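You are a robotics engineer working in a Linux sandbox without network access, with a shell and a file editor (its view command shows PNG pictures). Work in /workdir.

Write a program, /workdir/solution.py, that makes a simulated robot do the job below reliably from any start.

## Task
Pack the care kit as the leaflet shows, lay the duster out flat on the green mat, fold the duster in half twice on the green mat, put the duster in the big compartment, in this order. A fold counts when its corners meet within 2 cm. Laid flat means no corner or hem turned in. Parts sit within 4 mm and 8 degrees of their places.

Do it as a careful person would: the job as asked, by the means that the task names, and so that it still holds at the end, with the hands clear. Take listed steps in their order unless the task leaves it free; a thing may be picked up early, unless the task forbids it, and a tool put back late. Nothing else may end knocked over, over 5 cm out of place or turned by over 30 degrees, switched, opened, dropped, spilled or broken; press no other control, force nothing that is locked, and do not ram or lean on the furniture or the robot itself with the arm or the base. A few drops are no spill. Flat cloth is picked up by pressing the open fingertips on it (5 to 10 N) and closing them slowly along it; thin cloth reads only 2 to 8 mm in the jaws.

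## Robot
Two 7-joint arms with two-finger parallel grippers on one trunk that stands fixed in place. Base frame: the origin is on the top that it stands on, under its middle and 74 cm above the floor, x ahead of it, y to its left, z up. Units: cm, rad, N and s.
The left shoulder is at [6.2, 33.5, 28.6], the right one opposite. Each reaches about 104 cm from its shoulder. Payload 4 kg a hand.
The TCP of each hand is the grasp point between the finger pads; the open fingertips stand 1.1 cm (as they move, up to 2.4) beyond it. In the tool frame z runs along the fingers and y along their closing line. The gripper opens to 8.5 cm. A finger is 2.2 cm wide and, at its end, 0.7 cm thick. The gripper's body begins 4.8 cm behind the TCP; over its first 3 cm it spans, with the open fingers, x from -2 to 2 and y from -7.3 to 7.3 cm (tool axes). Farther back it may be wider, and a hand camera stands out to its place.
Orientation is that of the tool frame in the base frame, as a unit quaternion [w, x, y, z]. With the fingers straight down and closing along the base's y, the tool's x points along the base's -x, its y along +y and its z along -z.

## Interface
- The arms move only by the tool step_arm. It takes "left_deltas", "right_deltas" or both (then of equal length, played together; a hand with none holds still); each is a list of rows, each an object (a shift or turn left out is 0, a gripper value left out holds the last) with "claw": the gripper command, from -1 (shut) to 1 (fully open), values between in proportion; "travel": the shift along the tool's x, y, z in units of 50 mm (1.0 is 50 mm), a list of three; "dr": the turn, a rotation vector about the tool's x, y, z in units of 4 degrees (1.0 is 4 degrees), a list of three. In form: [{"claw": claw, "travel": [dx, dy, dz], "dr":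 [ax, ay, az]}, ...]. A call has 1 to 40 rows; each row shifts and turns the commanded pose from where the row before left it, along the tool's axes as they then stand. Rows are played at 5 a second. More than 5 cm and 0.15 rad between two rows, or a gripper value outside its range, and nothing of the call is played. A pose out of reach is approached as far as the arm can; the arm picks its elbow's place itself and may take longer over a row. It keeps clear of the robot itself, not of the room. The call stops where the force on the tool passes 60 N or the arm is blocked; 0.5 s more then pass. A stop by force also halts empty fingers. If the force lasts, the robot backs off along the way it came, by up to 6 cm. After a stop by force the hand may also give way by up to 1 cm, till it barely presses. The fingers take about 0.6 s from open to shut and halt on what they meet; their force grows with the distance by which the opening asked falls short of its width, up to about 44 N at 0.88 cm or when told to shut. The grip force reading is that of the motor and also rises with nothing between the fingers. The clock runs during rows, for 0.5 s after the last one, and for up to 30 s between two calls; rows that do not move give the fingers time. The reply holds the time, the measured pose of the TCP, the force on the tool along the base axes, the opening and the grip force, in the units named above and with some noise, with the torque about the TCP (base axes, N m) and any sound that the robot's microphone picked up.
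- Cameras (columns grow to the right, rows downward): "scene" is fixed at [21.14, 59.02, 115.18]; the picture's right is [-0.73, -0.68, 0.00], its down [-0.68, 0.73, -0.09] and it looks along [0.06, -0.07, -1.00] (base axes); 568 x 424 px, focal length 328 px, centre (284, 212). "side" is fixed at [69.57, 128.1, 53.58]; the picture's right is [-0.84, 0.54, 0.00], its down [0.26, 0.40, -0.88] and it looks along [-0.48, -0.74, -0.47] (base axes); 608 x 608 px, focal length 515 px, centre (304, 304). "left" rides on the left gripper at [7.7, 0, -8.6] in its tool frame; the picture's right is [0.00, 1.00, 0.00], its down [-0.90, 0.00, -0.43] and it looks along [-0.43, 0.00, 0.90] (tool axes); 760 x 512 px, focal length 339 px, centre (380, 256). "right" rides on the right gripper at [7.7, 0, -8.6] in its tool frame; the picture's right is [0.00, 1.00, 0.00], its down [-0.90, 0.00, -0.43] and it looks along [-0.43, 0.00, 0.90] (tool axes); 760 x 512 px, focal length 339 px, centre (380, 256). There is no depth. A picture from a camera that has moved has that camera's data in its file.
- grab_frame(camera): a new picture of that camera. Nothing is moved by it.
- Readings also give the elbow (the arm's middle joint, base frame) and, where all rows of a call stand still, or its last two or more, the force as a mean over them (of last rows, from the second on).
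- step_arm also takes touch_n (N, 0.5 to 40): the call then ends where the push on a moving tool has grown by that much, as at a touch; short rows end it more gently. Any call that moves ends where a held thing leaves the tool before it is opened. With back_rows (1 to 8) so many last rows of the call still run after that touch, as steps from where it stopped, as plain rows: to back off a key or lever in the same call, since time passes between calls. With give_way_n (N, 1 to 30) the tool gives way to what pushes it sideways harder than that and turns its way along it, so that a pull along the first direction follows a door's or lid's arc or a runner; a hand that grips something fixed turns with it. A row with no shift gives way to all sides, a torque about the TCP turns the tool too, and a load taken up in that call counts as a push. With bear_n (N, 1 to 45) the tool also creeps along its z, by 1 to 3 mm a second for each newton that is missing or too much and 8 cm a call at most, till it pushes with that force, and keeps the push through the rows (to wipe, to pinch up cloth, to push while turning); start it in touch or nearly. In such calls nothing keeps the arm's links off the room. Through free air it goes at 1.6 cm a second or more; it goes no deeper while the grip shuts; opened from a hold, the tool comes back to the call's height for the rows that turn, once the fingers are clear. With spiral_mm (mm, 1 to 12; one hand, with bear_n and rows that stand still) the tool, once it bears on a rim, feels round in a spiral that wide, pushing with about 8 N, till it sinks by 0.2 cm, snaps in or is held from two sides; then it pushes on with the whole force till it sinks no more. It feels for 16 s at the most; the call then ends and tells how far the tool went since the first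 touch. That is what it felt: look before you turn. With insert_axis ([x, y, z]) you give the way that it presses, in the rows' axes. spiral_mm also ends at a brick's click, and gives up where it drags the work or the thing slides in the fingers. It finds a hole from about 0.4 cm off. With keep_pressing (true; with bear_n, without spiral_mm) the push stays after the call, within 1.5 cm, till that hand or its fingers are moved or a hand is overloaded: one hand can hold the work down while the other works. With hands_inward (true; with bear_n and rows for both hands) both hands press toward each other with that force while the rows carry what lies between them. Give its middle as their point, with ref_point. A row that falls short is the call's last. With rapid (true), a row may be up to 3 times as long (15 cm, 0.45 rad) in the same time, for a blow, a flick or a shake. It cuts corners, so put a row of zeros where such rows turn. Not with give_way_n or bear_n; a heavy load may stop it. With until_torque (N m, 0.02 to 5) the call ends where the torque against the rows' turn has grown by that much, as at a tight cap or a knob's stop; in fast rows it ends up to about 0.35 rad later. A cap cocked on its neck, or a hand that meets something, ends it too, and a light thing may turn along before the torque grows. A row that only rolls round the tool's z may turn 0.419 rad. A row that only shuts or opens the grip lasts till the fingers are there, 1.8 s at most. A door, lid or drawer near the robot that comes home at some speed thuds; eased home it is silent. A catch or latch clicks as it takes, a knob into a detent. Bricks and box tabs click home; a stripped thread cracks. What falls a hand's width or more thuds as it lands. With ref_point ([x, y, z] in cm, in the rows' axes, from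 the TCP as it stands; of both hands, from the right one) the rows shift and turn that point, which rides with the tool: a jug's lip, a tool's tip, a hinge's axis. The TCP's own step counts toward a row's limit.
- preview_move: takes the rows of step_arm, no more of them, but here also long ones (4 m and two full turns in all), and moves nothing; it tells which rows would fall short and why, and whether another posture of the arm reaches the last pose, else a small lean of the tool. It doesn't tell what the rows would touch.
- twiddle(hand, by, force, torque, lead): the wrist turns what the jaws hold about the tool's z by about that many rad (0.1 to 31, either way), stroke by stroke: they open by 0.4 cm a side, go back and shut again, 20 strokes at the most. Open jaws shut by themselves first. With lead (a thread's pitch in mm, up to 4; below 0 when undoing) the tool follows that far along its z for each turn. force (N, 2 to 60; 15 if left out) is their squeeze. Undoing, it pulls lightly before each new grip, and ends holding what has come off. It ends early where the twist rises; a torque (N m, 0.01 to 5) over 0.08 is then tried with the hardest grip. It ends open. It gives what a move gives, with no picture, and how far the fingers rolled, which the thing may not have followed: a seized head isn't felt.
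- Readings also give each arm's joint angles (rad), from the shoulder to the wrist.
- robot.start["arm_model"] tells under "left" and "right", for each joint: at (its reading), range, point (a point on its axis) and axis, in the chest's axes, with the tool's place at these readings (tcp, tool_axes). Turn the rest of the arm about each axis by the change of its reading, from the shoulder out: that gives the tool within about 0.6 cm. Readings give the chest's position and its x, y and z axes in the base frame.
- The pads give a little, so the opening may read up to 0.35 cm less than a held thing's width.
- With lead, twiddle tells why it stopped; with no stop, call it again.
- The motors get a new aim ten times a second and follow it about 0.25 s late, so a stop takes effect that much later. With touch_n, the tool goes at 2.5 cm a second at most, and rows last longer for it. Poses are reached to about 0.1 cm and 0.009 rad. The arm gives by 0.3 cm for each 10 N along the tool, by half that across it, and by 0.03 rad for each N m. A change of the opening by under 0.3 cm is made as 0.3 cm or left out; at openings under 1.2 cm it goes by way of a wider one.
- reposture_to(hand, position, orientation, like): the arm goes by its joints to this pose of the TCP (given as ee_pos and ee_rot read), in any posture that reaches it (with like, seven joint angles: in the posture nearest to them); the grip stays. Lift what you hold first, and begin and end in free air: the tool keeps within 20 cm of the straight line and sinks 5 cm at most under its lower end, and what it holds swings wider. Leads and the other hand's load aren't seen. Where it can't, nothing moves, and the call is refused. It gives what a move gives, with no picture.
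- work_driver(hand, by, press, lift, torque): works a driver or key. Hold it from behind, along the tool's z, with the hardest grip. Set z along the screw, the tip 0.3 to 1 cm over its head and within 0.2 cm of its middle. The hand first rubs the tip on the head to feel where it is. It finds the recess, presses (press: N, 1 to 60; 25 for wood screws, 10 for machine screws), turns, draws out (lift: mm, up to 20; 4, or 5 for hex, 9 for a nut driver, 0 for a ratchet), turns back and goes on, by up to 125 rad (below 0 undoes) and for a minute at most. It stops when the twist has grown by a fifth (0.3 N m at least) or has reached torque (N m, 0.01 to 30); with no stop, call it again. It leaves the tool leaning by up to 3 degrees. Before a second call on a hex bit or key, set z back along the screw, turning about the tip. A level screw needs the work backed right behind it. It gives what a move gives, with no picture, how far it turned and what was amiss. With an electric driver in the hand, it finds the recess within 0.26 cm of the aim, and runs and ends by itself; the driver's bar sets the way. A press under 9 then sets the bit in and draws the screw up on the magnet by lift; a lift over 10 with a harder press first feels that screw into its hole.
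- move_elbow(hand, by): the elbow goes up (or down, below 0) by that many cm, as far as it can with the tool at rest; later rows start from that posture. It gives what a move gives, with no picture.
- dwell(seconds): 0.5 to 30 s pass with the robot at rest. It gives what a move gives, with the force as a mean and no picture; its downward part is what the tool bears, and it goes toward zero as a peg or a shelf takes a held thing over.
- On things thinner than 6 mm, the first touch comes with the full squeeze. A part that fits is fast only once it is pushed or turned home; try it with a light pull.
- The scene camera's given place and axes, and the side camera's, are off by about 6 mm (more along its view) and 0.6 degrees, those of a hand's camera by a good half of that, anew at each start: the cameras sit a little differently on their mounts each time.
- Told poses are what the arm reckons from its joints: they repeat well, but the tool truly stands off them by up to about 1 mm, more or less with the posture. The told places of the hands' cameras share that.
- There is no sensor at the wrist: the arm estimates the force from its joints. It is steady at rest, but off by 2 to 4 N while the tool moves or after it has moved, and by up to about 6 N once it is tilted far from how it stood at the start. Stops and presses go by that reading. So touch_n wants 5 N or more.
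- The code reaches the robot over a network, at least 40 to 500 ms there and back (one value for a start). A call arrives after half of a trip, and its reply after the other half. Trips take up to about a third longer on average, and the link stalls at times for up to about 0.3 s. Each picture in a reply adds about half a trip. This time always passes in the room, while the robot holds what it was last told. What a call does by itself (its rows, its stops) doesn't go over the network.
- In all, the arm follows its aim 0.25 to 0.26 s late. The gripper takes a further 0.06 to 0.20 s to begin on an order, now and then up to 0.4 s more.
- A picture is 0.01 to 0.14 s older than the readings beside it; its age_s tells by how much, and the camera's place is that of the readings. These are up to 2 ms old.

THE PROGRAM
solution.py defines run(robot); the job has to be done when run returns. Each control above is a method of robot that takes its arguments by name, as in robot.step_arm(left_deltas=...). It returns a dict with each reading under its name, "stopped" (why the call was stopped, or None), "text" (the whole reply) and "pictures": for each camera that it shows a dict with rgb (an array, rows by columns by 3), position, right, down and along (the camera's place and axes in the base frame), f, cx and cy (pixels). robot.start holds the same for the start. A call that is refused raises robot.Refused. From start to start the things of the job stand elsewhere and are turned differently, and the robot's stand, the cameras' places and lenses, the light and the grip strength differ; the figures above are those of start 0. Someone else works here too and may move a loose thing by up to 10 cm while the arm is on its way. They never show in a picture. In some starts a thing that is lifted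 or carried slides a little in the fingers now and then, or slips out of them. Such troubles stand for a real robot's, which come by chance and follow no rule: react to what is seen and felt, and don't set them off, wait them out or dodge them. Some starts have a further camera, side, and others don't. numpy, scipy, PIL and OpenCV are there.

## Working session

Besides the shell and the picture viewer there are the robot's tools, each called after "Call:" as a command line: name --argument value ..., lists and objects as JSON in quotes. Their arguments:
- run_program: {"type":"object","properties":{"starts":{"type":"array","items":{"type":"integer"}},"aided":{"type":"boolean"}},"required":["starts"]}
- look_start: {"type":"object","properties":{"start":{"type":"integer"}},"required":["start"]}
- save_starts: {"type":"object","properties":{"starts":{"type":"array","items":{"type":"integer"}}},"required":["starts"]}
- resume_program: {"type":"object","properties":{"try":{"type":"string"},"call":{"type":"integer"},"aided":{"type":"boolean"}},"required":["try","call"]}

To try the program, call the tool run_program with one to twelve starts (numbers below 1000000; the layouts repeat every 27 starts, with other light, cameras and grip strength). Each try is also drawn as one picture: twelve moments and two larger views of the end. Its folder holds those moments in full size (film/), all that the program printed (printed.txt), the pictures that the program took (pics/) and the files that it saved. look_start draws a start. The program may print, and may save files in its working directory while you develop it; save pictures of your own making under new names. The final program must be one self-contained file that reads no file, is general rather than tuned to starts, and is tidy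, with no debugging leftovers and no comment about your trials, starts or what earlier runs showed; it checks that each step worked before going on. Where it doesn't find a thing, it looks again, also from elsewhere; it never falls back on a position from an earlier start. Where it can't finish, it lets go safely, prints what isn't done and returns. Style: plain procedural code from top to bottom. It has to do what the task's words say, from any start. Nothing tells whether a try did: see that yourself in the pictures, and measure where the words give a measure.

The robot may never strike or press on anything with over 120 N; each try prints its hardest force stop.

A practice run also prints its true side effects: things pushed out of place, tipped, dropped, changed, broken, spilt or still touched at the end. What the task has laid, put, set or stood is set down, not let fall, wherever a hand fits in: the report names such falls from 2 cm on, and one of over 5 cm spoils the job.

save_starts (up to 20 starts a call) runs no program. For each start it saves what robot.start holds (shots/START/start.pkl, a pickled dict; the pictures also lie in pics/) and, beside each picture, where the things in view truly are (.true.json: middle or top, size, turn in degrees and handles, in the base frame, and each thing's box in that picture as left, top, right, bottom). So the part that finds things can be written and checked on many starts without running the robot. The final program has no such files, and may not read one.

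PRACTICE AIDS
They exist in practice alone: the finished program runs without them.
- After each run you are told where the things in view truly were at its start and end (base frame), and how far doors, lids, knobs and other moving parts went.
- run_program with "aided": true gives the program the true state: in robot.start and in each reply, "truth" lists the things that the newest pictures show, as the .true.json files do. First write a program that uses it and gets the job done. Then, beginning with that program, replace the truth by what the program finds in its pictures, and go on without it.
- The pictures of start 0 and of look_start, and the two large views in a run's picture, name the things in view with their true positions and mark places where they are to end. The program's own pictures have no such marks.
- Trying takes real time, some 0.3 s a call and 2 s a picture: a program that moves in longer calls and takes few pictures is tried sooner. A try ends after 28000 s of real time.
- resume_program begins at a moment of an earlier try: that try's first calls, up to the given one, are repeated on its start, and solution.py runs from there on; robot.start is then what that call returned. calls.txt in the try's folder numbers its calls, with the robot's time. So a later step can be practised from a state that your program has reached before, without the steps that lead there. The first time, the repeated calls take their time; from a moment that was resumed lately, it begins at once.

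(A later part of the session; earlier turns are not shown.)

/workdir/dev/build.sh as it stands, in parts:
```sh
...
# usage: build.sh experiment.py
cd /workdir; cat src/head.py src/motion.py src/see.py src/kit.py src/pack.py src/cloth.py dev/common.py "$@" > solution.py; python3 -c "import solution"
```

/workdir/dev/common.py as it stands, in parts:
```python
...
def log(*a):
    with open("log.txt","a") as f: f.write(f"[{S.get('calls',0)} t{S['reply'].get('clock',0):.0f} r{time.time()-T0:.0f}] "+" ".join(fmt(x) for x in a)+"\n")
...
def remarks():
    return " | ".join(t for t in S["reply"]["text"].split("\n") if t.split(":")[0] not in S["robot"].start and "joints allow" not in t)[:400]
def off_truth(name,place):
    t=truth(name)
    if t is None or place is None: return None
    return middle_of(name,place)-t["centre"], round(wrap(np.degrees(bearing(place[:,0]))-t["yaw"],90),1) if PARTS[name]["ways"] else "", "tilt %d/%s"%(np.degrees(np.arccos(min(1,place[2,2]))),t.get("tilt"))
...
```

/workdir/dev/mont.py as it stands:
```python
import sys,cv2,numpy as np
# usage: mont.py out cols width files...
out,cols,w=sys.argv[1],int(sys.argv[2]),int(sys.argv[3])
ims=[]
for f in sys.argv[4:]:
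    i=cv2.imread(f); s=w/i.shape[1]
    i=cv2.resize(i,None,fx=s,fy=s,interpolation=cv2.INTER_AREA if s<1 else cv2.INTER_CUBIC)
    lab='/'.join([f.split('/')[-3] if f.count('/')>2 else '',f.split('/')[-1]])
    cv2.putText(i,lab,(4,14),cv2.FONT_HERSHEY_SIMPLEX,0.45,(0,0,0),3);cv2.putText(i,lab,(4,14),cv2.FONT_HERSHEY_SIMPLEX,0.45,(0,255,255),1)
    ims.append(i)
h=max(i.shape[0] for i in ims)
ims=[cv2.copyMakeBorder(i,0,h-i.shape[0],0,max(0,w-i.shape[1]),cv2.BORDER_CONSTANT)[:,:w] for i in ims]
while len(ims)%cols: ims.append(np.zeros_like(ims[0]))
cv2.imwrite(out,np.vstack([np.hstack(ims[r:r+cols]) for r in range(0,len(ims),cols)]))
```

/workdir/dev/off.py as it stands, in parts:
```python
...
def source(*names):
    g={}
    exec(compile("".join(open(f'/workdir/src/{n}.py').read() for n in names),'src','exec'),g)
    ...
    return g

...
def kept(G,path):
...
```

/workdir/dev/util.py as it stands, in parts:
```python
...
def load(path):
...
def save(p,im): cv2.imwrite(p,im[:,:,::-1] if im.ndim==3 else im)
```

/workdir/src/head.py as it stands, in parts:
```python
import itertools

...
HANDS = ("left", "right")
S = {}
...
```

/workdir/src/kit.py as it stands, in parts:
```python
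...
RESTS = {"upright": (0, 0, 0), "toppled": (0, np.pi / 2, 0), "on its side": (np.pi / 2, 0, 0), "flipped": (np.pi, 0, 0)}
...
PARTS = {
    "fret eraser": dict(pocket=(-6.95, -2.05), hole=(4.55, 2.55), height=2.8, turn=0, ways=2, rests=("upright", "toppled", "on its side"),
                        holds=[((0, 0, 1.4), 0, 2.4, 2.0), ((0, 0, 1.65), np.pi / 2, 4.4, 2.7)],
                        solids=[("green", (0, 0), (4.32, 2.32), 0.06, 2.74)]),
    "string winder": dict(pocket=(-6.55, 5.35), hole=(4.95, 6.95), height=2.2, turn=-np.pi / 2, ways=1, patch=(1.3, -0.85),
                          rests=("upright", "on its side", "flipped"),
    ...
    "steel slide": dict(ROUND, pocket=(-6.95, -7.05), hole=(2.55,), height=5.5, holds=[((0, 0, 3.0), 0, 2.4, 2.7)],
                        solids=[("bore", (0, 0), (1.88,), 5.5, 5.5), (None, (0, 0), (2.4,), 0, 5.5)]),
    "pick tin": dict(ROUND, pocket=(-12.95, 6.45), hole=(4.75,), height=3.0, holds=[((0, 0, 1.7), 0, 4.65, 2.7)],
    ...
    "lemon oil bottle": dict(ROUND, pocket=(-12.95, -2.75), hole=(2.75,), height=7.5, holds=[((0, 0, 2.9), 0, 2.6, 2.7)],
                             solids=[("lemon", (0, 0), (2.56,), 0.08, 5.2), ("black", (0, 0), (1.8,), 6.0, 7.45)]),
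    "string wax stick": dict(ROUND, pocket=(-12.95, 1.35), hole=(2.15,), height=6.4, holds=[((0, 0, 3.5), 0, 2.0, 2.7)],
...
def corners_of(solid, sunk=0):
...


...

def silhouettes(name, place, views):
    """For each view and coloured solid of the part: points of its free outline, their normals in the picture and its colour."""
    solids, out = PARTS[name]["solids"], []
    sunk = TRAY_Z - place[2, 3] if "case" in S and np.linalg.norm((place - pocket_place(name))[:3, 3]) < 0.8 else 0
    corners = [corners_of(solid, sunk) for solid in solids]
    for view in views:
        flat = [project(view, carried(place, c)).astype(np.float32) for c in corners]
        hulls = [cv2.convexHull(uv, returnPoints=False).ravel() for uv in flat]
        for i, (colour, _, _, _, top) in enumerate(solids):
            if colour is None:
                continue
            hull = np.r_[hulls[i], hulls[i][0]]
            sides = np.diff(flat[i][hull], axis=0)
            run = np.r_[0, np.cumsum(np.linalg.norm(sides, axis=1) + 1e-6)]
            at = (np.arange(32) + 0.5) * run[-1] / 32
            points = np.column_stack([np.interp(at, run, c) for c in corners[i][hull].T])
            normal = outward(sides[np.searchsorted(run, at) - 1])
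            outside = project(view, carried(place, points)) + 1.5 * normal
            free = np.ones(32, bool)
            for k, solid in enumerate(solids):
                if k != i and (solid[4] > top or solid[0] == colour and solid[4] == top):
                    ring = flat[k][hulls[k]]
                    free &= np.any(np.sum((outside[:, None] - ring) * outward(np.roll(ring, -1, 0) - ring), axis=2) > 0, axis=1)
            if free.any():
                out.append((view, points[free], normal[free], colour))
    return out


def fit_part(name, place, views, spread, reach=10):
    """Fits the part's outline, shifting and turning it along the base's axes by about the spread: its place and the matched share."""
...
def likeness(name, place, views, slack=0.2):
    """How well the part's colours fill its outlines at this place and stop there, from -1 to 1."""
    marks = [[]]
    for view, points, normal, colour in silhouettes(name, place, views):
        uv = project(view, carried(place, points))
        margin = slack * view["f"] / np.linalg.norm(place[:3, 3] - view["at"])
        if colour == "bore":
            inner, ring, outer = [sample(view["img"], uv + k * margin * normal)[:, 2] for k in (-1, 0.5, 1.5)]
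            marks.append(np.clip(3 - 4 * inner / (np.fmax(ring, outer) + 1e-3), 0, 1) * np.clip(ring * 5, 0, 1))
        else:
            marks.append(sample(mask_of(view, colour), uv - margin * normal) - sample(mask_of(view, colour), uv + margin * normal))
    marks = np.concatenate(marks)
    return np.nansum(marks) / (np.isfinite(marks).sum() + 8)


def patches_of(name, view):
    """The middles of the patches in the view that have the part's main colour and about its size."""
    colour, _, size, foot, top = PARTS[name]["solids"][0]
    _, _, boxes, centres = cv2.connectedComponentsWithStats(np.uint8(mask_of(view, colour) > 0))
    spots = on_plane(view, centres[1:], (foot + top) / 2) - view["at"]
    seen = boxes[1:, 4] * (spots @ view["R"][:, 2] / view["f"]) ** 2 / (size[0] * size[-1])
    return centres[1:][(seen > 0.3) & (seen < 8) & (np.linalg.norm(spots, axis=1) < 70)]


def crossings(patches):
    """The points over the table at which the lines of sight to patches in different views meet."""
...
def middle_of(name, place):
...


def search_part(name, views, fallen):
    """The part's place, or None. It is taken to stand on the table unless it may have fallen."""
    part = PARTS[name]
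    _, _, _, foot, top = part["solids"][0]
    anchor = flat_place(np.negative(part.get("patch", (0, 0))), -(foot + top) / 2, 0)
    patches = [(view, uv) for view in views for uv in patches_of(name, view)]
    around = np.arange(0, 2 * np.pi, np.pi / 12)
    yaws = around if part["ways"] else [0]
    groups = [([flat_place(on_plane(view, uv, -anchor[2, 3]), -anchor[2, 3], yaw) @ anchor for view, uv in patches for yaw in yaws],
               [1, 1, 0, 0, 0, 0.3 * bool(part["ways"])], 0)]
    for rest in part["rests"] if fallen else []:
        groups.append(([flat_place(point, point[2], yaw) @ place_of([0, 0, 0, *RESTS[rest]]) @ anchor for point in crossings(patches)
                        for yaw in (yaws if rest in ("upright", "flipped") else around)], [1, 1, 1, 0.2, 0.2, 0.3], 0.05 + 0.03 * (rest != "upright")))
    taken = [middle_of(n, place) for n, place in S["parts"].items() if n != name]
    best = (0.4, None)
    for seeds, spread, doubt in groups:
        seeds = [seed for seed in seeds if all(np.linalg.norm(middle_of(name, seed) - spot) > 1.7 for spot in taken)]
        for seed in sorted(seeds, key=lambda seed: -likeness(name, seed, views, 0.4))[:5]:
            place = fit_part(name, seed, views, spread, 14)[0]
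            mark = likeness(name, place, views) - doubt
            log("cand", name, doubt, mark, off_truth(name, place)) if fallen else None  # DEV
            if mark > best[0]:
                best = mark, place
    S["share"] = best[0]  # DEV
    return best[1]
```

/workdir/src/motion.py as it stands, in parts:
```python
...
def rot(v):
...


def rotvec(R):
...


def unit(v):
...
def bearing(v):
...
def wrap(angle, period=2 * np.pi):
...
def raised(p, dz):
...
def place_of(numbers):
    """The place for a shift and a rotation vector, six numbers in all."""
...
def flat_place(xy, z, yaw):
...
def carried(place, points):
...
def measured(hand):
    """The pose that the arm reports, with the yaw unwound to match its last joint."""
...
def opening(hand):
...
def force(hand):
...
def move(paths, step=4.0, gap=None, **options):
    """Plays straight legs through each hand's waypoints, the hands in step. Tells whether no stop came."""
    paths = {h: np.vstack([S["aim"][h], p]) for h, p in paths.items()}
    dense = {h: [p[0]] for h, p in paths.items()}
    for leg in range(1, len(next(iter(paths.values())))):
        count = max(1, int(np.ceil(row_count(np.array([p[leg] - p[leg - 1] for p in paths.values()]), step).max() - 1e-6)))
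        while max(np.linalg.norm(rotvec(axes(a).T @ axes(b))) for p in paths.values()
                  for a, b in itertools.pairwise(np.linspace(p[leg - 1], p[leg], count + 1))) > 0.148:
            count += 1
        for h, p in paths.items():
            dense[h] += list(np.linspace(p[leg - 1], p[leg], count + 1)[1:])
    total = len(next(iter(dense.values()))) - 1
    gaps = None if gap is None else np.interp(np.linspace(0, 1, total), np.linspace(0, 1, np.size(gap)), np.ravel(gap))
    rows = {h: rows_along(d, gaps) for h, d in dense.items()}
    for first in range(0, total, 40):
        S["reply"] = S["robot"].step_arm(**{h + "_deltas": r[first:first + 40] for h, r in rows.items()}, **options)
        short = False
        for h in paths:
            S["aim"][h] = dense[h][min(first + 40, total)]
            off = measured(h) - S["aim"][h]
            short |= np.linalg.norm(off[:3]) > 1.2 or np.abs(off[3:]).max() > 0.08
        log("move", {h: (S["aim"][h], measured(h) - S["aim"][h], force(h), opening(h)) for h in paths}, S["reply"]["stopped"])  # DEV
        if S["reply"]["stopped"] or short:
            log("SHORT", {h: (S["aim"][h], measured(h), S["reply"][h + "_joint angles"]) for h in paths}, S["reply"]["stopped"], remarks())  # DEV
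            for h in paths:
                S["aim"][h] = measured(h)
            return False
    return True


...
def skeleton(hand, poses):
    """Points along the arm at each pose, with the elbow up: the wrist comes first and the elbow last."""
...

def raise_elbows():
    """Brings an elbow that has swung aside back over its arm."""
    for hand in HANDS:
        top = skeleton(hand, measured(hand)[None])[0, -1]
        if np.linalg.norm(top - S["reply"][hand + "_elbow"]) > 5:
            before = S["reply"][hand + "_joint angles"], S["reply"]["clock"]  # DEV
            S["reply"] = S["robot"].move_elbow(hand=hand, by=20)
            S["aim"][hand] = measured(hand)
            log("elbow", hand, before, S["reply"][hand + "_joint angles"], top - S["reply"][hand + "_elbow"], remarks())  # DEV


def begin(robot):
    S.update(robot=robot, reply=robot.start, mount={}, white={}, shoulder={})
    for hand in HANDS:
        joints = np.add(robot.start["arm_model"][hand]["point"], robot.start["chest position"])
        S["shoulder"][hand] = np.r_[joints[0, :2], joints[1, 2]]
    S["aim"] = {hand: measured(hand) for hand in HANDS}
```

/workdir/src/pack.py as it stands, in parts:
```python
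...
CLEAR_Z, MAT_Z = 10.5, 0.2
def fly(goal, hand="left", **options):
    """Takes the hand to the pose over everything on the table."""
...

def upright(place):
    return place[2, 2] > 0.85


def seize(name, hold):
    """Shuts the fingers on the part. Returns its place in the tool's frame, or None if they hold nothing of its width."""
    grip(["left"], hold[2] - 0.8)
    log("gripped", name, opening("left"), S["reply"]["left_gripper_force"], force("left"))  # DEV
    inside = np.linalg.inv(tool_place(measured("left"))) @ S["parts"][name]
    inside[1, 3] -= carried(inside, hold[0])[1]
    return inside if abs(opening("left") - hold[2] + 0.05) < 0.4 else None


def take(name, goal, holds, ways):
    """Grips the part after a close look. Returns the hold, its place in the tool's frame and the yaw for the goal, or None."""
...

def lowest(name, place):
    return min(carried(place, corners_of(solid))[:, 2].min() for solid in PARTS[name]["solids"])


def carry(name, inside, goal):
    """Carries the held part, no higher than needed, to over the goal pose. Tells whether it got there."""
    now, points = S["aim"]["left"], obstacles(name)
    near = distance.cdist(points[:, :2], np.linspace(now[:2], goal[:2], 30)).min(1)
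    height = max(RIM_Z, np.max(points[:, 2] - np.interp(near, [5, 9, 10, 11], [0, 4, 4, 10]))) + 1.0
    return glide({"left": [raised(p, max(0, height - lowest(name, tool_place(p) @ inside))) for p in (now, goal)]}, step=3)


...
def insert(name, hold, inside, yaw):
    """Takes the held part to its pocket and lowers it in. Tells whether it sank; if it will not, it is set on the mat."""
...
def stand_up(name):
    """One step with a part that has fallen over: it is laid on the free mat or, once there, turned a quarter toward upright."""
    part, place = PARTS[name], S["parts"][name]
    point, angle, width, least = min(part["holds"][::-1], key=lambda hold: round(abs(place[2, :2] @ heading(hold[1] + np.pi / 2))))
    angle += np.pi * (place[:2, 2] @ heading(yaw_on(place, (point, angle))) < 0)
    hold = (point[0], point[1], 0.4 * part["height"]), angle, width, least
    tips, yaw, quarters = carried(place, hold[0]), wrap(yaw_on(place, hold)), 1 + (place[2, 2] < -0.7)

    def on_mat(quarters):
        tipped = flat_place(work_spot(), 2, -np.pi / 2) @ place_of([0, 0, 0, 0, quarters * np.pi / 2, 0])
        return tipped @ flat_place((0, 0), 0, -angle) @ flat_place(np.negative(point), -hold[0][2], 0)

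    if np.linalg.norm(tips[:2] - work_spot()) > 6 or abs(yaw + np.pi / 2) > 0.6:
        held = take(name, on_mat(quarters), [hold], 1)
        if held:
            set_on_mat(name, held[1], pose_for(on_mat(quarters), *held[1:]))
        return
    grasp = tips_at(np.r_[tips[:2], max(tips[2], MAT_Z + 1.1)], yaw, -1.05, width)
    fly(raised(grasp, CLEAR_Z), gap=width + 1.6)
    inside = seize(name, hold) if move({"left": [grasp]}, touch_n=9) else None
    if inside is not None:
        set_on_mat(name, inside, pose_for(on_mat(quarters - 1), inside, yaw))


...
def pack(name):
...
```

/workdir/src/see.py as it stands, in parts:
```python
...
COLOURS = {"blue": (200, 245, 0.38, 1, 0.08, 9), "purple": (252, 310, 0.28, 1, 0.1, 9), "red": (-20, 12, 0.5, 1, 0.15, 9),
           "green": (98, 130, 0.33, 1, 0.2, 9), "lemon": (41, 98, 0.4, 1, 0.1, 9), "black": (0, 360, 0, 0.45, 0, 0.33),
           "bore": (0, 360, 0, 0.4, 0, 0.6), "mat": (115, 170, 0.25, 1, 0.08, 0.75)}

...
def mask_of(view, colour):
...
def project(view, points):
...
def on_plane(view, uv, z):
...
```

View /tmp/a.png

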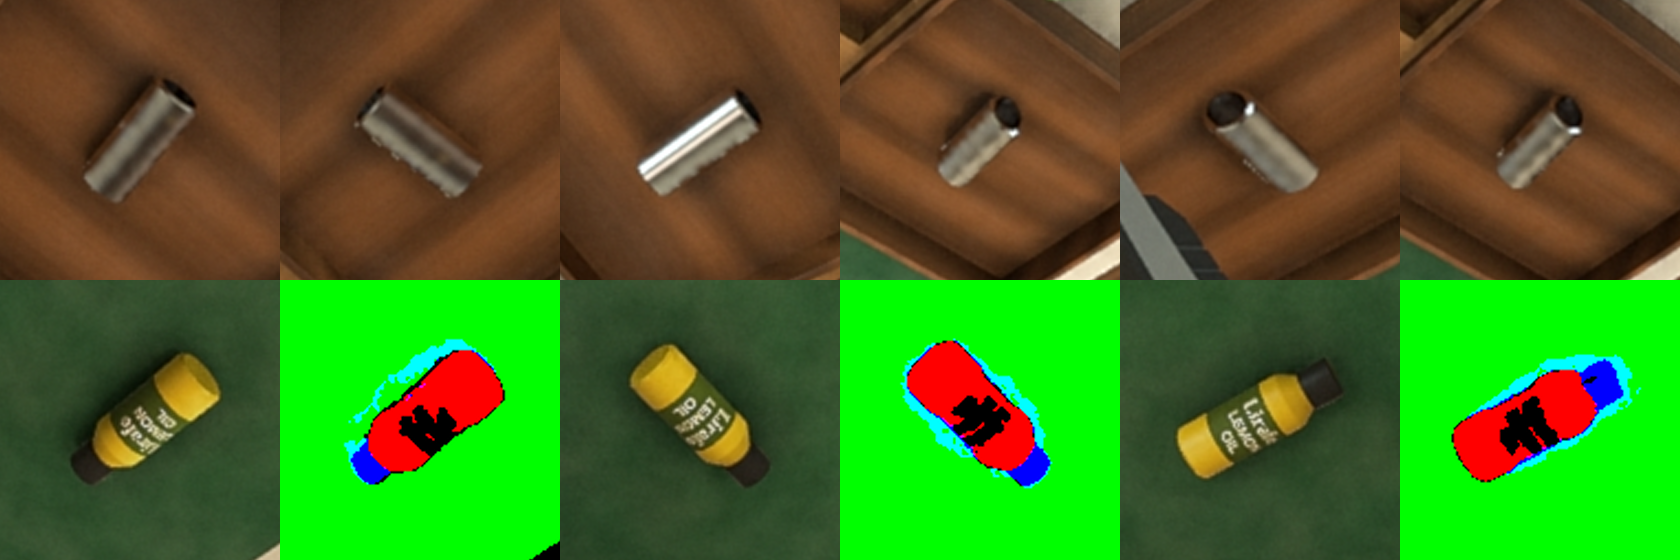

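```bash
cd /workdir; python3 - <<'E'
p='src/see.py'; s=open(p).read()
s=s.replace('"black": (0, 360, 0, 0.45, 0, 0.33)','"black": (170, 460, 0, 0.45, 0, 0.33)').replace('"bore": (0, 360, 0, 0.4, 0, 0.6),','"bore": (0, 360, 0, 0.4, 0, 0.6), "steel": (170, 460, 0, 0.33, 0, 0.72),')
open(p,'w').write(s)
p='src/kit.py'; s=open(p).read()
s=s.replace('''(None, (0, 0), (2.4,), 0, 5.5)]),''','''(None, (0, 0), (2.4,), 0, 5.5)], lying=[("steel", (0, 0), (2.0,), 0, 5.5)]),''')
s=s.replace('''0.08, 5.2), ("black", (0, 0), (1.8,), 6.0, 7.45)])''','''0.08, 5.2), (None, (0, 0), (2.1,), 5.3, 5.9), ("black", (0, 0), (1.8,), 6.0, 7.45)])''')
s=s.replace('''def silhouettes(''','''def upright(place):
    return place[2, 2] > 0.85


def solids_of(name, standing):
    """The part's solids; the slide, a mirror, looks different when it lies."""
    return PARTS[name]["solids"] if standing else PARTS[name].get("lying", PARTS[name]["solids"])


def lowest(name, place):
    return min(carried(place, corners_of(solid))[:, 2].min() for solid in PARTS[name]["solids"])


def silhouettes(''')
s=s.replace('solids, out = PARTS[name]["solids"], []','solids, out = solids_of(name, upright(place)), []')
s=s.replace('''def patches_of(name, view):
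    """The middles of the patches in the view that have the part's main colour and about its size."""
    colour, _, size, foot, top = PARTS[name]["solids"][0]''','''def patches_of(solid, view):
    """The middles of the patches in the view that have the solid's colour and about its size."""
    colour, _, size, foot, top = solid''')
old=s[s.index('    part = PARTS[name]\n    _, _, _, foot, top'):s.index('    S["share"] = best[0]')]
new='''    part, best = PARTS[name], (0.4, None)
    taken = [middle_of(n, place) for n, place in S["parts"].items() if n != name]
    for rest in (None,) + (part["rests"] if fallen else ()):
        solid = solids_of(name, rest in (None, "upright"))[0]
        level = (solid[3] + solid[4]) / 2
        patches = [(view, uv) for view in views for uv in patches_of(solid, view)]
        points = crossings(patches) if rest else [on_plane(view, uv, level) for view, uv in patches]
        yaws = np.arange(0, 2 * np.pi, np.pi / 12) if part["ways"] or rest == "toppled" else [0]
        lie = place_of([0, 0, 0, *RESTS[rest or "upright"]]) @ flat_place(np.negative(part.get("patch", (0, 0))), -level, 0)
        seeds = [flat_place(point, point[2], yaw) @ lie for point in points for yaw in yaws]
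        seeds = [s for s in seeds if lowest(name, s) < 4 and all(np.linalg.norm(middle_of(name, s) - spot) > 1.7 for spot in taken)]
        spread = [1, 1, 1, 0.2, 0.2, 0.3] if rest else [1, 1, 0, 0, 0, 0.3 * bool(part["ways"])]
        for seed in sorted(seeds, key=lambda seed: -likeness(name, seed, views, 0.4))[:5]:
            place = fit_part(name, seed, views, spread, 14)[0]
            mark = likeness(name, place, views) - {None: 0, "upright": 0.05}.get(rest, 0.08)
            log("cand", name, rest, mark, off_truth(name, place)) if fallen else None  # DEV
            if mark > best[0] and -0.8 < lowest(name, place) < 4:
                best = mark, place
'''
s=s.replace(old,new)
open(p,'w').write(s)
p='src/pack.py'; s=open(p).read()
s=s.replace(s[s.index('def upright('):s.index('def seize(')],'').replace(s[s.index('def lowest('):s.index('def carry(')],'')
s=s.replace('''    fly(raised(grasp, CLEAR_Z), gap=width + 1.6)
''','''    fly(raised(grasp, CLEAR_Z), gap=width + 1.6)
    raise_elbows()
''')
open(p,'w').write(s)
p='src/motion.py'; s=open(p).read()
old=s[s.index('def raise_elbows('):s.index('def begin(')]
new='''def wrist_frame(hand, joints):
    """The turn that the joints give to the arm's end."""
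    way = 1 if hand == "right" else -1
    return functools.reduce(np.matmul, [rot((0, q, 0) if k % 2 else (0, 0, way * q)) for k, q in enumerate(joints)])


def raise_elbows():
    """Brings an elbow that has swung aside back over its arm. The hand has to be in free air."""
    for hand in HANDS:
        now, joints = measured(hand), S["reply"][hand + "_joint angles"]
        wrist, elbow = skeleton(hand, now[None])[0, [0, -1]] - S["shoulder"][hand]
        if np.linalg.norm(elbow + S["shoulder"][hand] - S["reply"][hand + "_elbow"]) > 7 and now[2] > 9:
            way, out = 1 if hand == "right" else -1, unit(wrist[:2])
            like = [way * bearing(out), np.arctan2(elbow[:2] @ out, elbow[2]), 0, np.arccos(unit(elbow) @ unit(wrist - elbow))]
            roll, bend, spin = Rotation.from_matrix(wrist_frame(hand, like).T @ wrist_frame(hand, joints)).as_euler("ZYZ")
            if abs(roll) > np.pi / 2:
                roll, bend, spin = wrap(roll + np.pi), -bend, wrap(spin + np.pi)
            before = joints, S["reply"]["clock"], like + [way * roll, bend, way * spin]  # DEV
            with contextlib.suppress(S["robot"].Refused):
                S["reply"] = S["robot"].reposture_to(hand=hand, position=S["reply"][hand + "_ee_pos"], orientation=S["reply"][hand + "_ee_rot"],
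                                                     like=[float(q) for q in like + [way * roll, bend, way * spin]])
            S["aim"][hand] = measured(hand)
            log("elbow", hand, before, S["reply"][hand + "_joint angles"], elbow + S["shoulder"][hand] - S["reply"][hand + "_elbow"], remarks())  # DEV


'''
s=s.replace(old,new)
s=s.replace('''force(h), opening(h)) for h in paths}, S["reply"]["stopped"])  # DEV''','''force(h), opening(h), S["reply"][h + "_joint angles"], S["reply"][h + "_elbow"]) for h in paths}, S["reply"]["stopped"])  # DEV
        trace({h: (dense[h][first:first + 41], S["reply"][h + "_joint angles"]) for h in paths})  # DEV''')
open(p,'w').write(s)
p='src/head.py'; s=open(p).read()
s=s.replace('import itertools','import contextlib\nimport functools\nimport itertools'); open(p,'w').write(s)
E
cat >> dev/common.py <<'E'
def trace(x):
    import pickle
    with open("trace.pkl","ab") as f: pickle.dump((S.get("calls"),x),f)
E
cat > /tmp/t.py <<'E'
import sys; sys.path.insert(0,'/workdir/dev')
from off import *
G=source('head','motion'); globals().update(G)
np.set_printoptions(precision=2,suppress=True)
for k in (0,2,5):
  s=pickle.load(open(f'/workdir/shots/{k}/start.pkl','rb'))
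  for h in HANDS:
    R=Rotation.from_quat(np.roll(s[h+'_ee_rot'],-1)).as_matrix()
    print(h,rotvec(wrist_frame(h,s[h+'_joint angles']).T@R), s['arm_model'][h]['axis'][0])
E
python3 /tmp/t.py
cat > dev/t11.py <<'E'
import sys,time; sys.path.insert(0,'/workdir/dev')
from off import *
G=source('head','motion','see','kit','pack'); G['off_truth']=lambda *a:0; globals().update(G)
np.set_printoptions(precision=2,suppress=True,floatmode='fixed')
def test(run,name,cond,limit=4):
    fs=sorted(glob.glob(f'runs/{run}/k*.pkl')); D=[pickle.load(open(f,'rb')) for f in fs]; i=0; n=0
    while i<len(D)-2 and n<limit:
        if all('look_for' in d['by'] for d in D[i:i+3]):
            t=D[i]['truth'][name]
            if cond(t):
                views=[kept(G,f)[0] for f in fs[i:i+3]]; t0=time.time(); p=search_part(name,views,True); n+=1
                print(run,name,t['centre'],t['tilt'],None if p is None else (middle_of(name,p)-t['centre'],round(np.degrees(np.arccos(min(1,p[2,2]))))),round(S['share'],2),round(time.time()-t0,1))
            i+=3
        else: i+=1
if __name__=='__main__':
    test('012_start7','steel slide',lambda t:t['tilt']>60)
    test('012_start4','lemon oil bottle',lambda t:t['tilt']>60)
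E
python3 dev/t11.py; python3 dev/t8.py | head -4
```

```text
left [ 0.   -0.    2.45] [0.0, 0.0, -1.0]
right [ 0.   -0.   -1.46] [0.0, 0.0, 1.0]
left [ 0.   -0.   -0.32] [0.0, 0.0, -1.0]
right [ 0.   -0.   -1.42] [0.0, 0.0, 1.0]
left [ 0.    0.   -0.96] [0.0, 0.0, -1.0]
right [-0.  -0.  -1.4] [0.0, 0.0, 1.0]
012_start7 steel slide [29.0, 68.2, 1.7] 90 (array([-0.03,  0.07,  0.45]), 89) 0.61 0.6
012_start7 steel slide [29.0, 68.2, 1.7] 90 (array([ 0.06, -0.38,  0.31]), 97) 0.46 0.5
012_start7 steel slide [29.0, 68.2, 1.7] 90 (array([0.05, 0.06, 0.39]), 93) 0.64 0.6
012_start7 steel slide [29.0, 68.2, 1.7] 90 (array([ 0.09, -0.24,  0.47]), 96) 0.45 0.6
012_start4 lemon oil bottle [18.4, 76.8, 2.4] 105 (array([ 0.14, -0.08,  0.00]), 101) 0.53 0.5
012_start4 lemon oil bottle [30.7, 47.2, 1.5] 90 (array([ 0.16, -0.14, -0.06]), 91) 0.4 0.4
012_start4 lemon oil bottle [30.7, 47.2, 1.5] 90 None 0.4 0.1
012_start4 lemon oil bottle [30.7, 47.2, 1.5] 90 None 0.4 0.4
1 | 0.0 0.72 | 0.1 0.65 | 0.2 0.79 | 0.2 0.71 | 0.1 0.58 | 0.1 0.72 | 0.1 0.78 1.4
12 | 0.2 0.78 | 0.1 0.58 | 0.1 0.79 | 0.2 0.46 | 0.2 0.59 | 0.2 0.66 | 0.1 0.90 1.4
14 | 0.2 0.76 | 0.0 0.68 | 0.1 0.78 | 0.1 0.58 | 0.1 0.57 | 0.0 0.65 | 0.1 0.92 1.5
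17 | 0.1 0.78 | 0.1 0.61 | 0.2 0.86 | 0.1 0.64 | 0.1 0.61 | 0.1 0.67 | 0.2 0.69 1.5
```

```bash
cd /workdir; python3 - <<'E'
p='src/motion.py'; s=open(p).read()
old=s[s.index('def wrist_frame('):s.index('def raise_elbows(')]
new='''def joint_signs(hand):
    return np.array([1, 1, -1, 1, -1, 1, -1]) * np.where(np.arange(7) % 2, 1, 1 if hand == "right" else -1)


def chain(angles):
    """The turn made by joints that roll and bend in turn."""
    return functools.reduce(np.matmul, [rot((0, q, 0) if k % 2 else (0, 0, q)) for k, q in enumerate(angles)])


'''
s=s.replace(old,new)
s=s.replace('''            way, out = 1 if hand == "right" else -1, unit(wrist[:2])
            like = [way * bearing(out), np''','''            out, signs = unit(wrist[:2]), joint_signs(hand)
            like = [bearing(out), np''').replace('wrist_frame(hand, like).T @ wrist_frame(hand, joints)','chain(like).T @ chain(signs * joints)')
s=s.replace('like + [way * roll, bend, way * spin]  # DEV','signs * (like + [roll, bend, spin])  # DEV').replace('like=[float(q) for q in like + [way * roll, bend, way * spin]]','like=(signs * (like + [roll, bend, spin])).tolist()')
open(p,'w').write(s)
E
sed -i "s/wrist_frame(h,s\[h+'_joint angles'\])/chain(joint_signs(h)*s[h+'_joint angles'])/" /tmp/t.py; python3 /tmp/t.py
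cat > /tmp/t2.py <<'E'
import sys,time; sys.path.insert(0,'/workdir/dev')
from off import *
G=source('head','motion','see','kit','pack'); G['off_truth']=lambda *a:0; globals().update(G)
np.set_printoptions(precision=2,suppress=True,floatmode='fixed')
name='lemon oil bottle'; ims=[]
for f in sorted(glob.glob('runs/012_start4/k*.pkl')):
    d=pickle.load(open(f,'rb')); t=d['truth'][name]
    if 'look_for' in d['by'] and t['centre'][1]<55:
        v,d=kept(G,f); pl=flat_place(np.array(t['centre'][:2])+(.1,-.1),1.5,-np.pi/2)@place_of([0,0,0,0,np.pi/2,0])@flat_place((0,0),-3.75,0)
        print(f[-8:],project(v,t['centre']),likeness(name,pl,[v]),len(patches_of(PARTS[name]['solids'][0],v)))
        c=project(v,t['centre']); sc=4
        im=cv2.warpAffine(np.uint8(np.nan_to_num(np.dstack([mask_of(v,m) for m in('lemon','mat','black')]))*160),np.array([[sc,0,240-sc*c[0]],[0,sc,240-sc*c[1]]]),(480,480))
        for _,p,n,col in silhouettes(name,pl,[v]):
            for a in project(v,carried(pl,p)): cv2.circle(im,tuple(np.int32((a-c)*sc+240.5)),2,(255,255,255),-1)
        ims.append(im)
        if len(ims)>=9: break
util.save('/tmp/a.png',np.hstack(ims[:3]))
E
python3 /tmp/t2.py
```

```text
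left [ 0.   -0.    3.14] [0.0, 0.0, -1.0]
right [-0.   -0.    3.14] [0.0, 0.0, 1.0]
left [-0.    0.    3.14] [0.0, 0.0, -1.0]
right [-0.    0.    3.14] [0.0, 0.0, 1.0]
left [0.   0.   3.14] [0.0, 0.0, -1.0]
right [-0.    0.   -3.14] [0.0, 0.0, 1.0]
k009.pkl [402.17 265.43] 0.4700137867647059 1
k010.pkl [386.88 266.75] 0.4478544347426471 1
k011.pkl [388.88 253.48] 0.43659524356617646 1
k012.pkl [238.09 492.30] 0.1659978693181818 1
k013.pkl [667.87 424.65] 0.2727272727272727 0
k014.pkl [ 893.61 -251.58] 0.0 1
k015.pkl [284.24 417.37] 0.2558162913602941 1
k016.pkl [564.45 364.19] 0.0 0
k017.pkl [608.41  33.41] 0.3876048900462963 2
```

View /tmp/a.png

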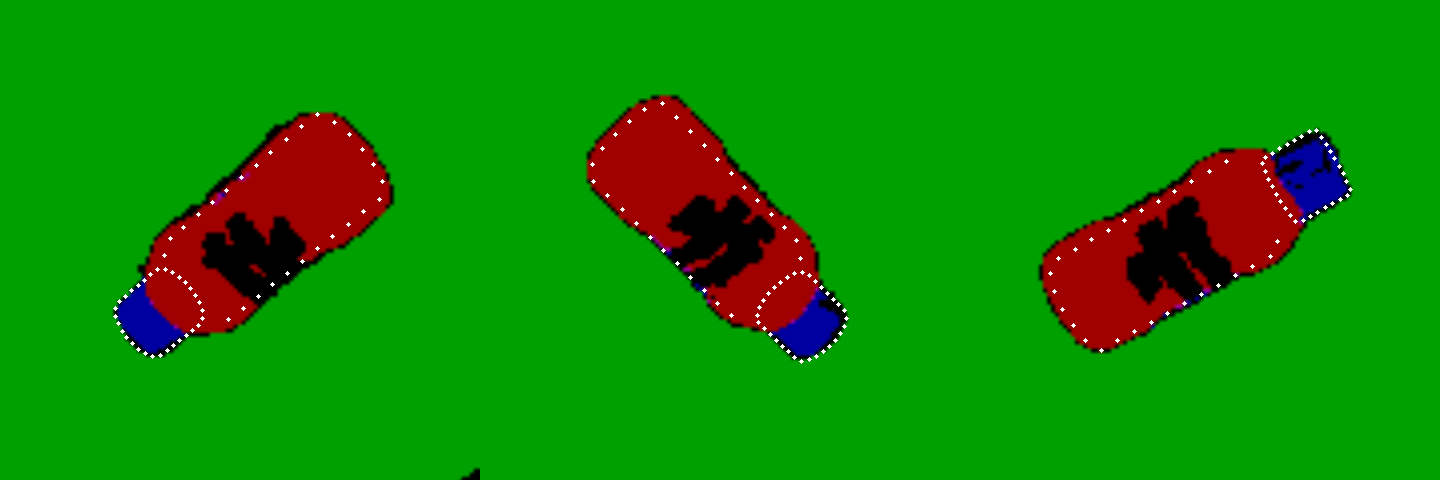

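```bash
cd /workdir; python3 - <<'E'
p='src/kit.py'; s=open(p).read()
s=s.replace('if k != i and (solid[4] > top or solid[0] == colour and solid[4] == top):','if k != i and (solid[4] > top or solid[0] == colour and solid[4] == top or not upright(place)):')
s=s.replace('margin = slack * view["f"] / np.linalg.norm(place[:3, 3] - view["at"])','margin = max(3.2, slack * view["f"] / np.linalg.norm(place[:3, 3] - view["at"]))')
open(p,'w').write(s)
E
python3 dev/t11.py | tail -4; python3 dev/t8.py | head -3; ls runs/009_start6/*.png runs/009_start6/pics | tr '\n' ' '
```

```text
012_start4 lemon oil bottle [18.4, 76.8, 2.4] 105 (array([ 0.16, -0.11,  0.10]), 102) 0.64 0.5
012_start4 lemon oil bottle [30.7, 47.2, 1.5] 90 (array([ 0.16, -0.11, -0.04]), 91) 0.68 0.4
012_start4 lemon oil bottle [30.7, 47.2, 1.5] 90 None 0.4 0.1
012_start4 lemon oil bottle [30.7, 47.2, 1.5] 90 (array([ 0.03, -0.27, -0.13]), 90) 0.6 0.4
1 | 0.0 0.90 | 0.1 0.84 | 0.2 0.92 | 0.2 0.82 | 0.1 0.75 | 0.1 0.73 | 0.1 0.84 1.3
12 | 0.2 0.85 | 0.1 0.74 | 0.1 0.92 | 0.2 0.53 | 0.2 0.74 | 0.2 0.83 | 0.1 0.92 1.3
14 | 0.2 0.88 | 0.0 0.78 | 0.1 0.92 | 0.1 0.64 | 0.1 0.74 | 0.0 0.81 | 0.1 0.92 1.6
runs/009_start6/film.png runs/009_start6/v01_kite.png runs/009_start6/v02_spread.png runs/009_start6/v03_flat.png runs/009_start6/v04_fold.png  runs/009_start6/pics: 000_left.json 000_left.png 000_right.json 000_right.png 000_scene.json 000_scene.png 000_side.json 000_side.png 004_left.json 004_left.png 016_left.json 016_left.png 029_left.json 029_left.png 044_left.json 044_left.png 054_side.json 054_side.png 061_left.json 061_left.png 072_left.json 072_left.png 
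```

```bash
cd /workdir; python3 dev/mont.py /tmp/a.png 2 760 runs/009_start6/pics/016_left.png runs/009_start6/pics/029_left.png runs/009_start6/pics/044_left.png runs/009_start6/pics/061_left.png; grep -E "DUSTER" runs/009_start6/log.txt | cut -c1-170
```

```text
[9 t29 r86] DUSTER trail1 [[37.10 17.20 0.10] [25.60 25.40 0.30] [32.00 52.40 1.90] [33.10 30.20 0.90]] 0.37 top 4.40
[20 t54 r147] DUSTER trail2 [[31.80 11.60 2.80] [30.10 34.10 0.50] [26.70 52.10 1.40] [28.90 34.30 0.30]] 0.54 top 2.80
[27 t69 r206] DUSTER hanging [[46.80 24.20 33.10] [45.60 37.80 10.20] [46.40 58.90 20.80] [47.10 49.90 20.00]] 0.16 top 33.60
[28 t74 r236] DUSTER spread [[16.40 24.00 2.20] [35.50 37.60 0.80] [22.10 62.60 2.90] [26.80 49.00 0.40]] 0.59 top 3.10
[33 t86 r265] DUSTER  [[12.20 23.50 1.40] [35.50 37.60 0.80] [22.30 62.80 3.00] [26.80 48.60 0.40]] 0.64 top 3.00
[37 t99 r303] DUSTER  [[12.10 23.30 1.40] [34.90 38.60 2.20] [22.90 61.00 3.40] [27.60 47.80 1.20]] 0.61 top 3.60
[38 t103 r325] DUSTER hanging [[44.60 21.10 6.60] [46.60 27.60 31.70] [46.60 53.20 32.40] [49.50 49.40 4.20]] 0.15 top 33.00
[39 t108 r347] DUSTER turned [[35.80 19.50 0.40] [13.90 27.40 0.50] [13.80 52.90 1.50] [40.40 48.80 0.40]] 0.88 top 2.40
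[45 t120 r377] DUSTER FLAT [[35.80 19.50 0.40] [7.80 26.90 2.60] [12.10 53.00 1.50] [40.40 48.80 0.40]] 0.97 top 2.60
[45 t120 r377] DUSTER  [[35.80 19.50 0.40] [7.80 26.90 2.60] [12.10 53.00 1.50] [40.40 48.80 0.40]] 0.97 top 2.60
[49 t129 r396] DUSTER  [[36.80 21.30 0.40] [8.50 26.80 2.60] [12.00 53.70 1.20] [40.00 47.80 2.00]] 0.95 top 3.40
[54 t137 r409] DUSTER  [[36.80 21.30 0.30] [8.50 26.80 2.60] [12.00 53.70 1.20] [40.50 50.00 0.50]] 0.97 top 2.60
```

View /tmp/a.png

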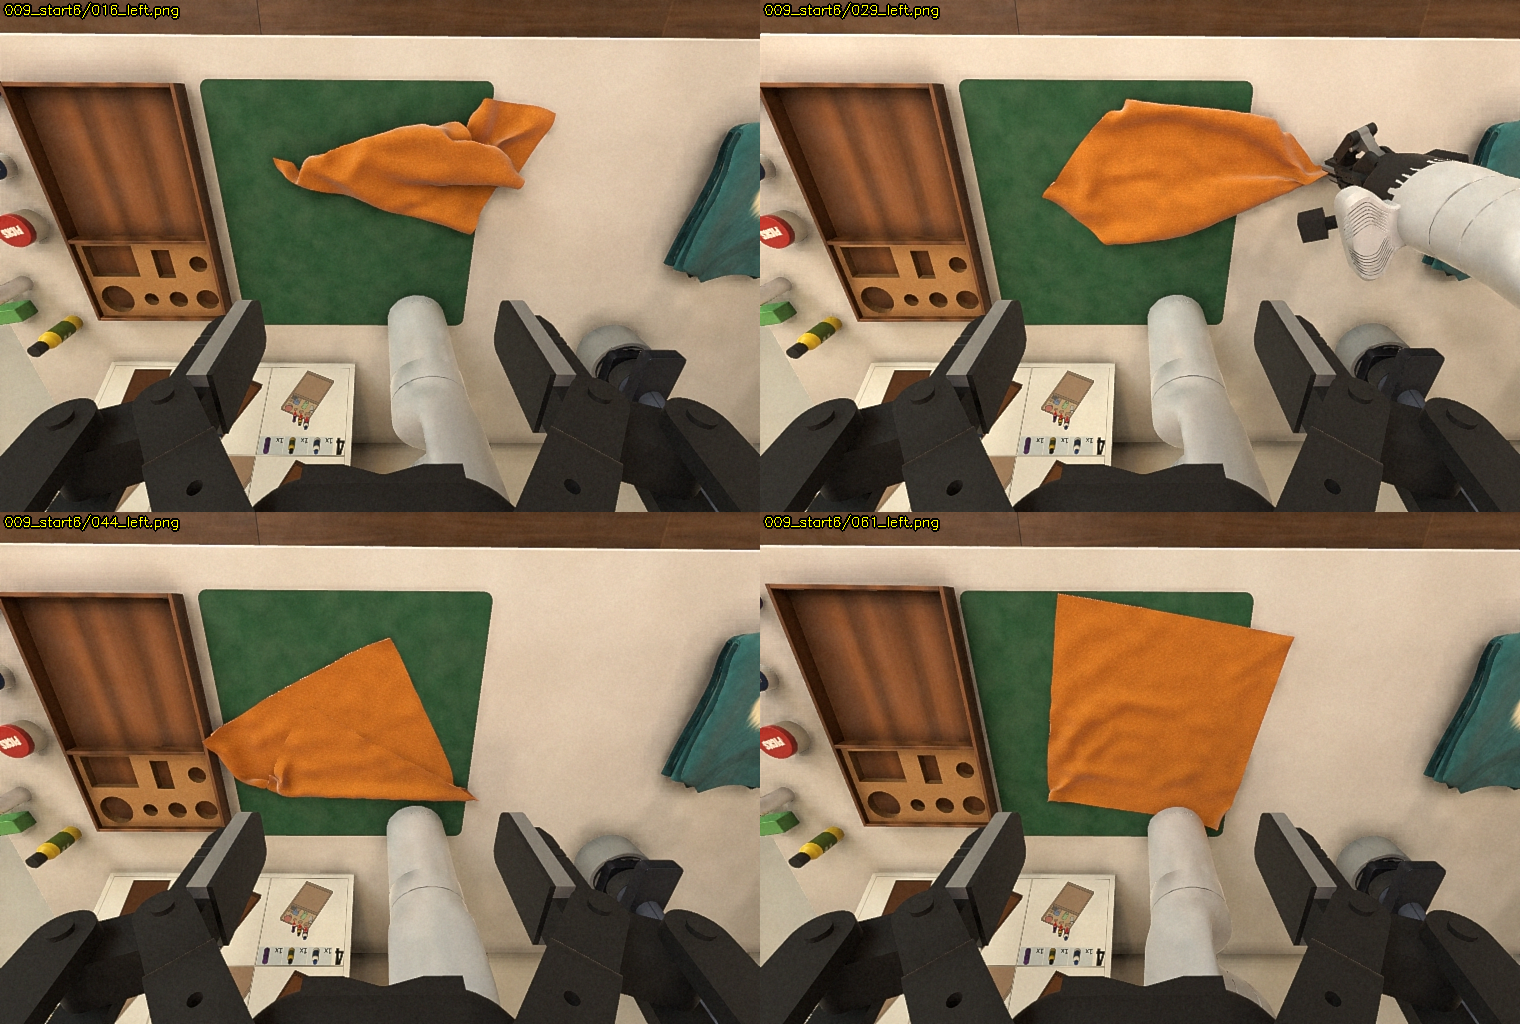

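```bash
cd /workdir; ls; wc -l src/*.py dev/*.py
```

```text
dev
layouts.txt
pics
runs
shots
solution.py
src
start0
  111 src/cloth.py
   18 src/head.py
   48 src/kin.py
  210 src/kit.py
  259 src/motion.py
   35 src/move0.py
  299 src/pack.py
  117 src/see.py
   22 dev/col.py
   58 dev/common.py
   31 dev/e1.py
   26 dev/e2.py
   29 dev/e3.py
   17 dev/e4.py
   34 dev/e5.py
   67 dev/e6.py
    8 dev/e7.py
   26 dev/e8.py
   27 dev/fit_parts.py
   40 dev/fit_tray.py
   14 dev/mont.py
  170 dev/motion_old.py
   26 dev/off.py
   18 dev/packsum.py
   43 dev/t1.py
   19 dev/t10.py
   17 dev/t11.py
   17 dev/t2.py
   19 dev/t3.py
   47 dev/t4.py
   21 dev/t5.py
   23 dev/t6.py
   23 dev/t7.py
   13 dev/t8.py
   14 dev/t9.py
   24 dev/util.py
 1990 total
```

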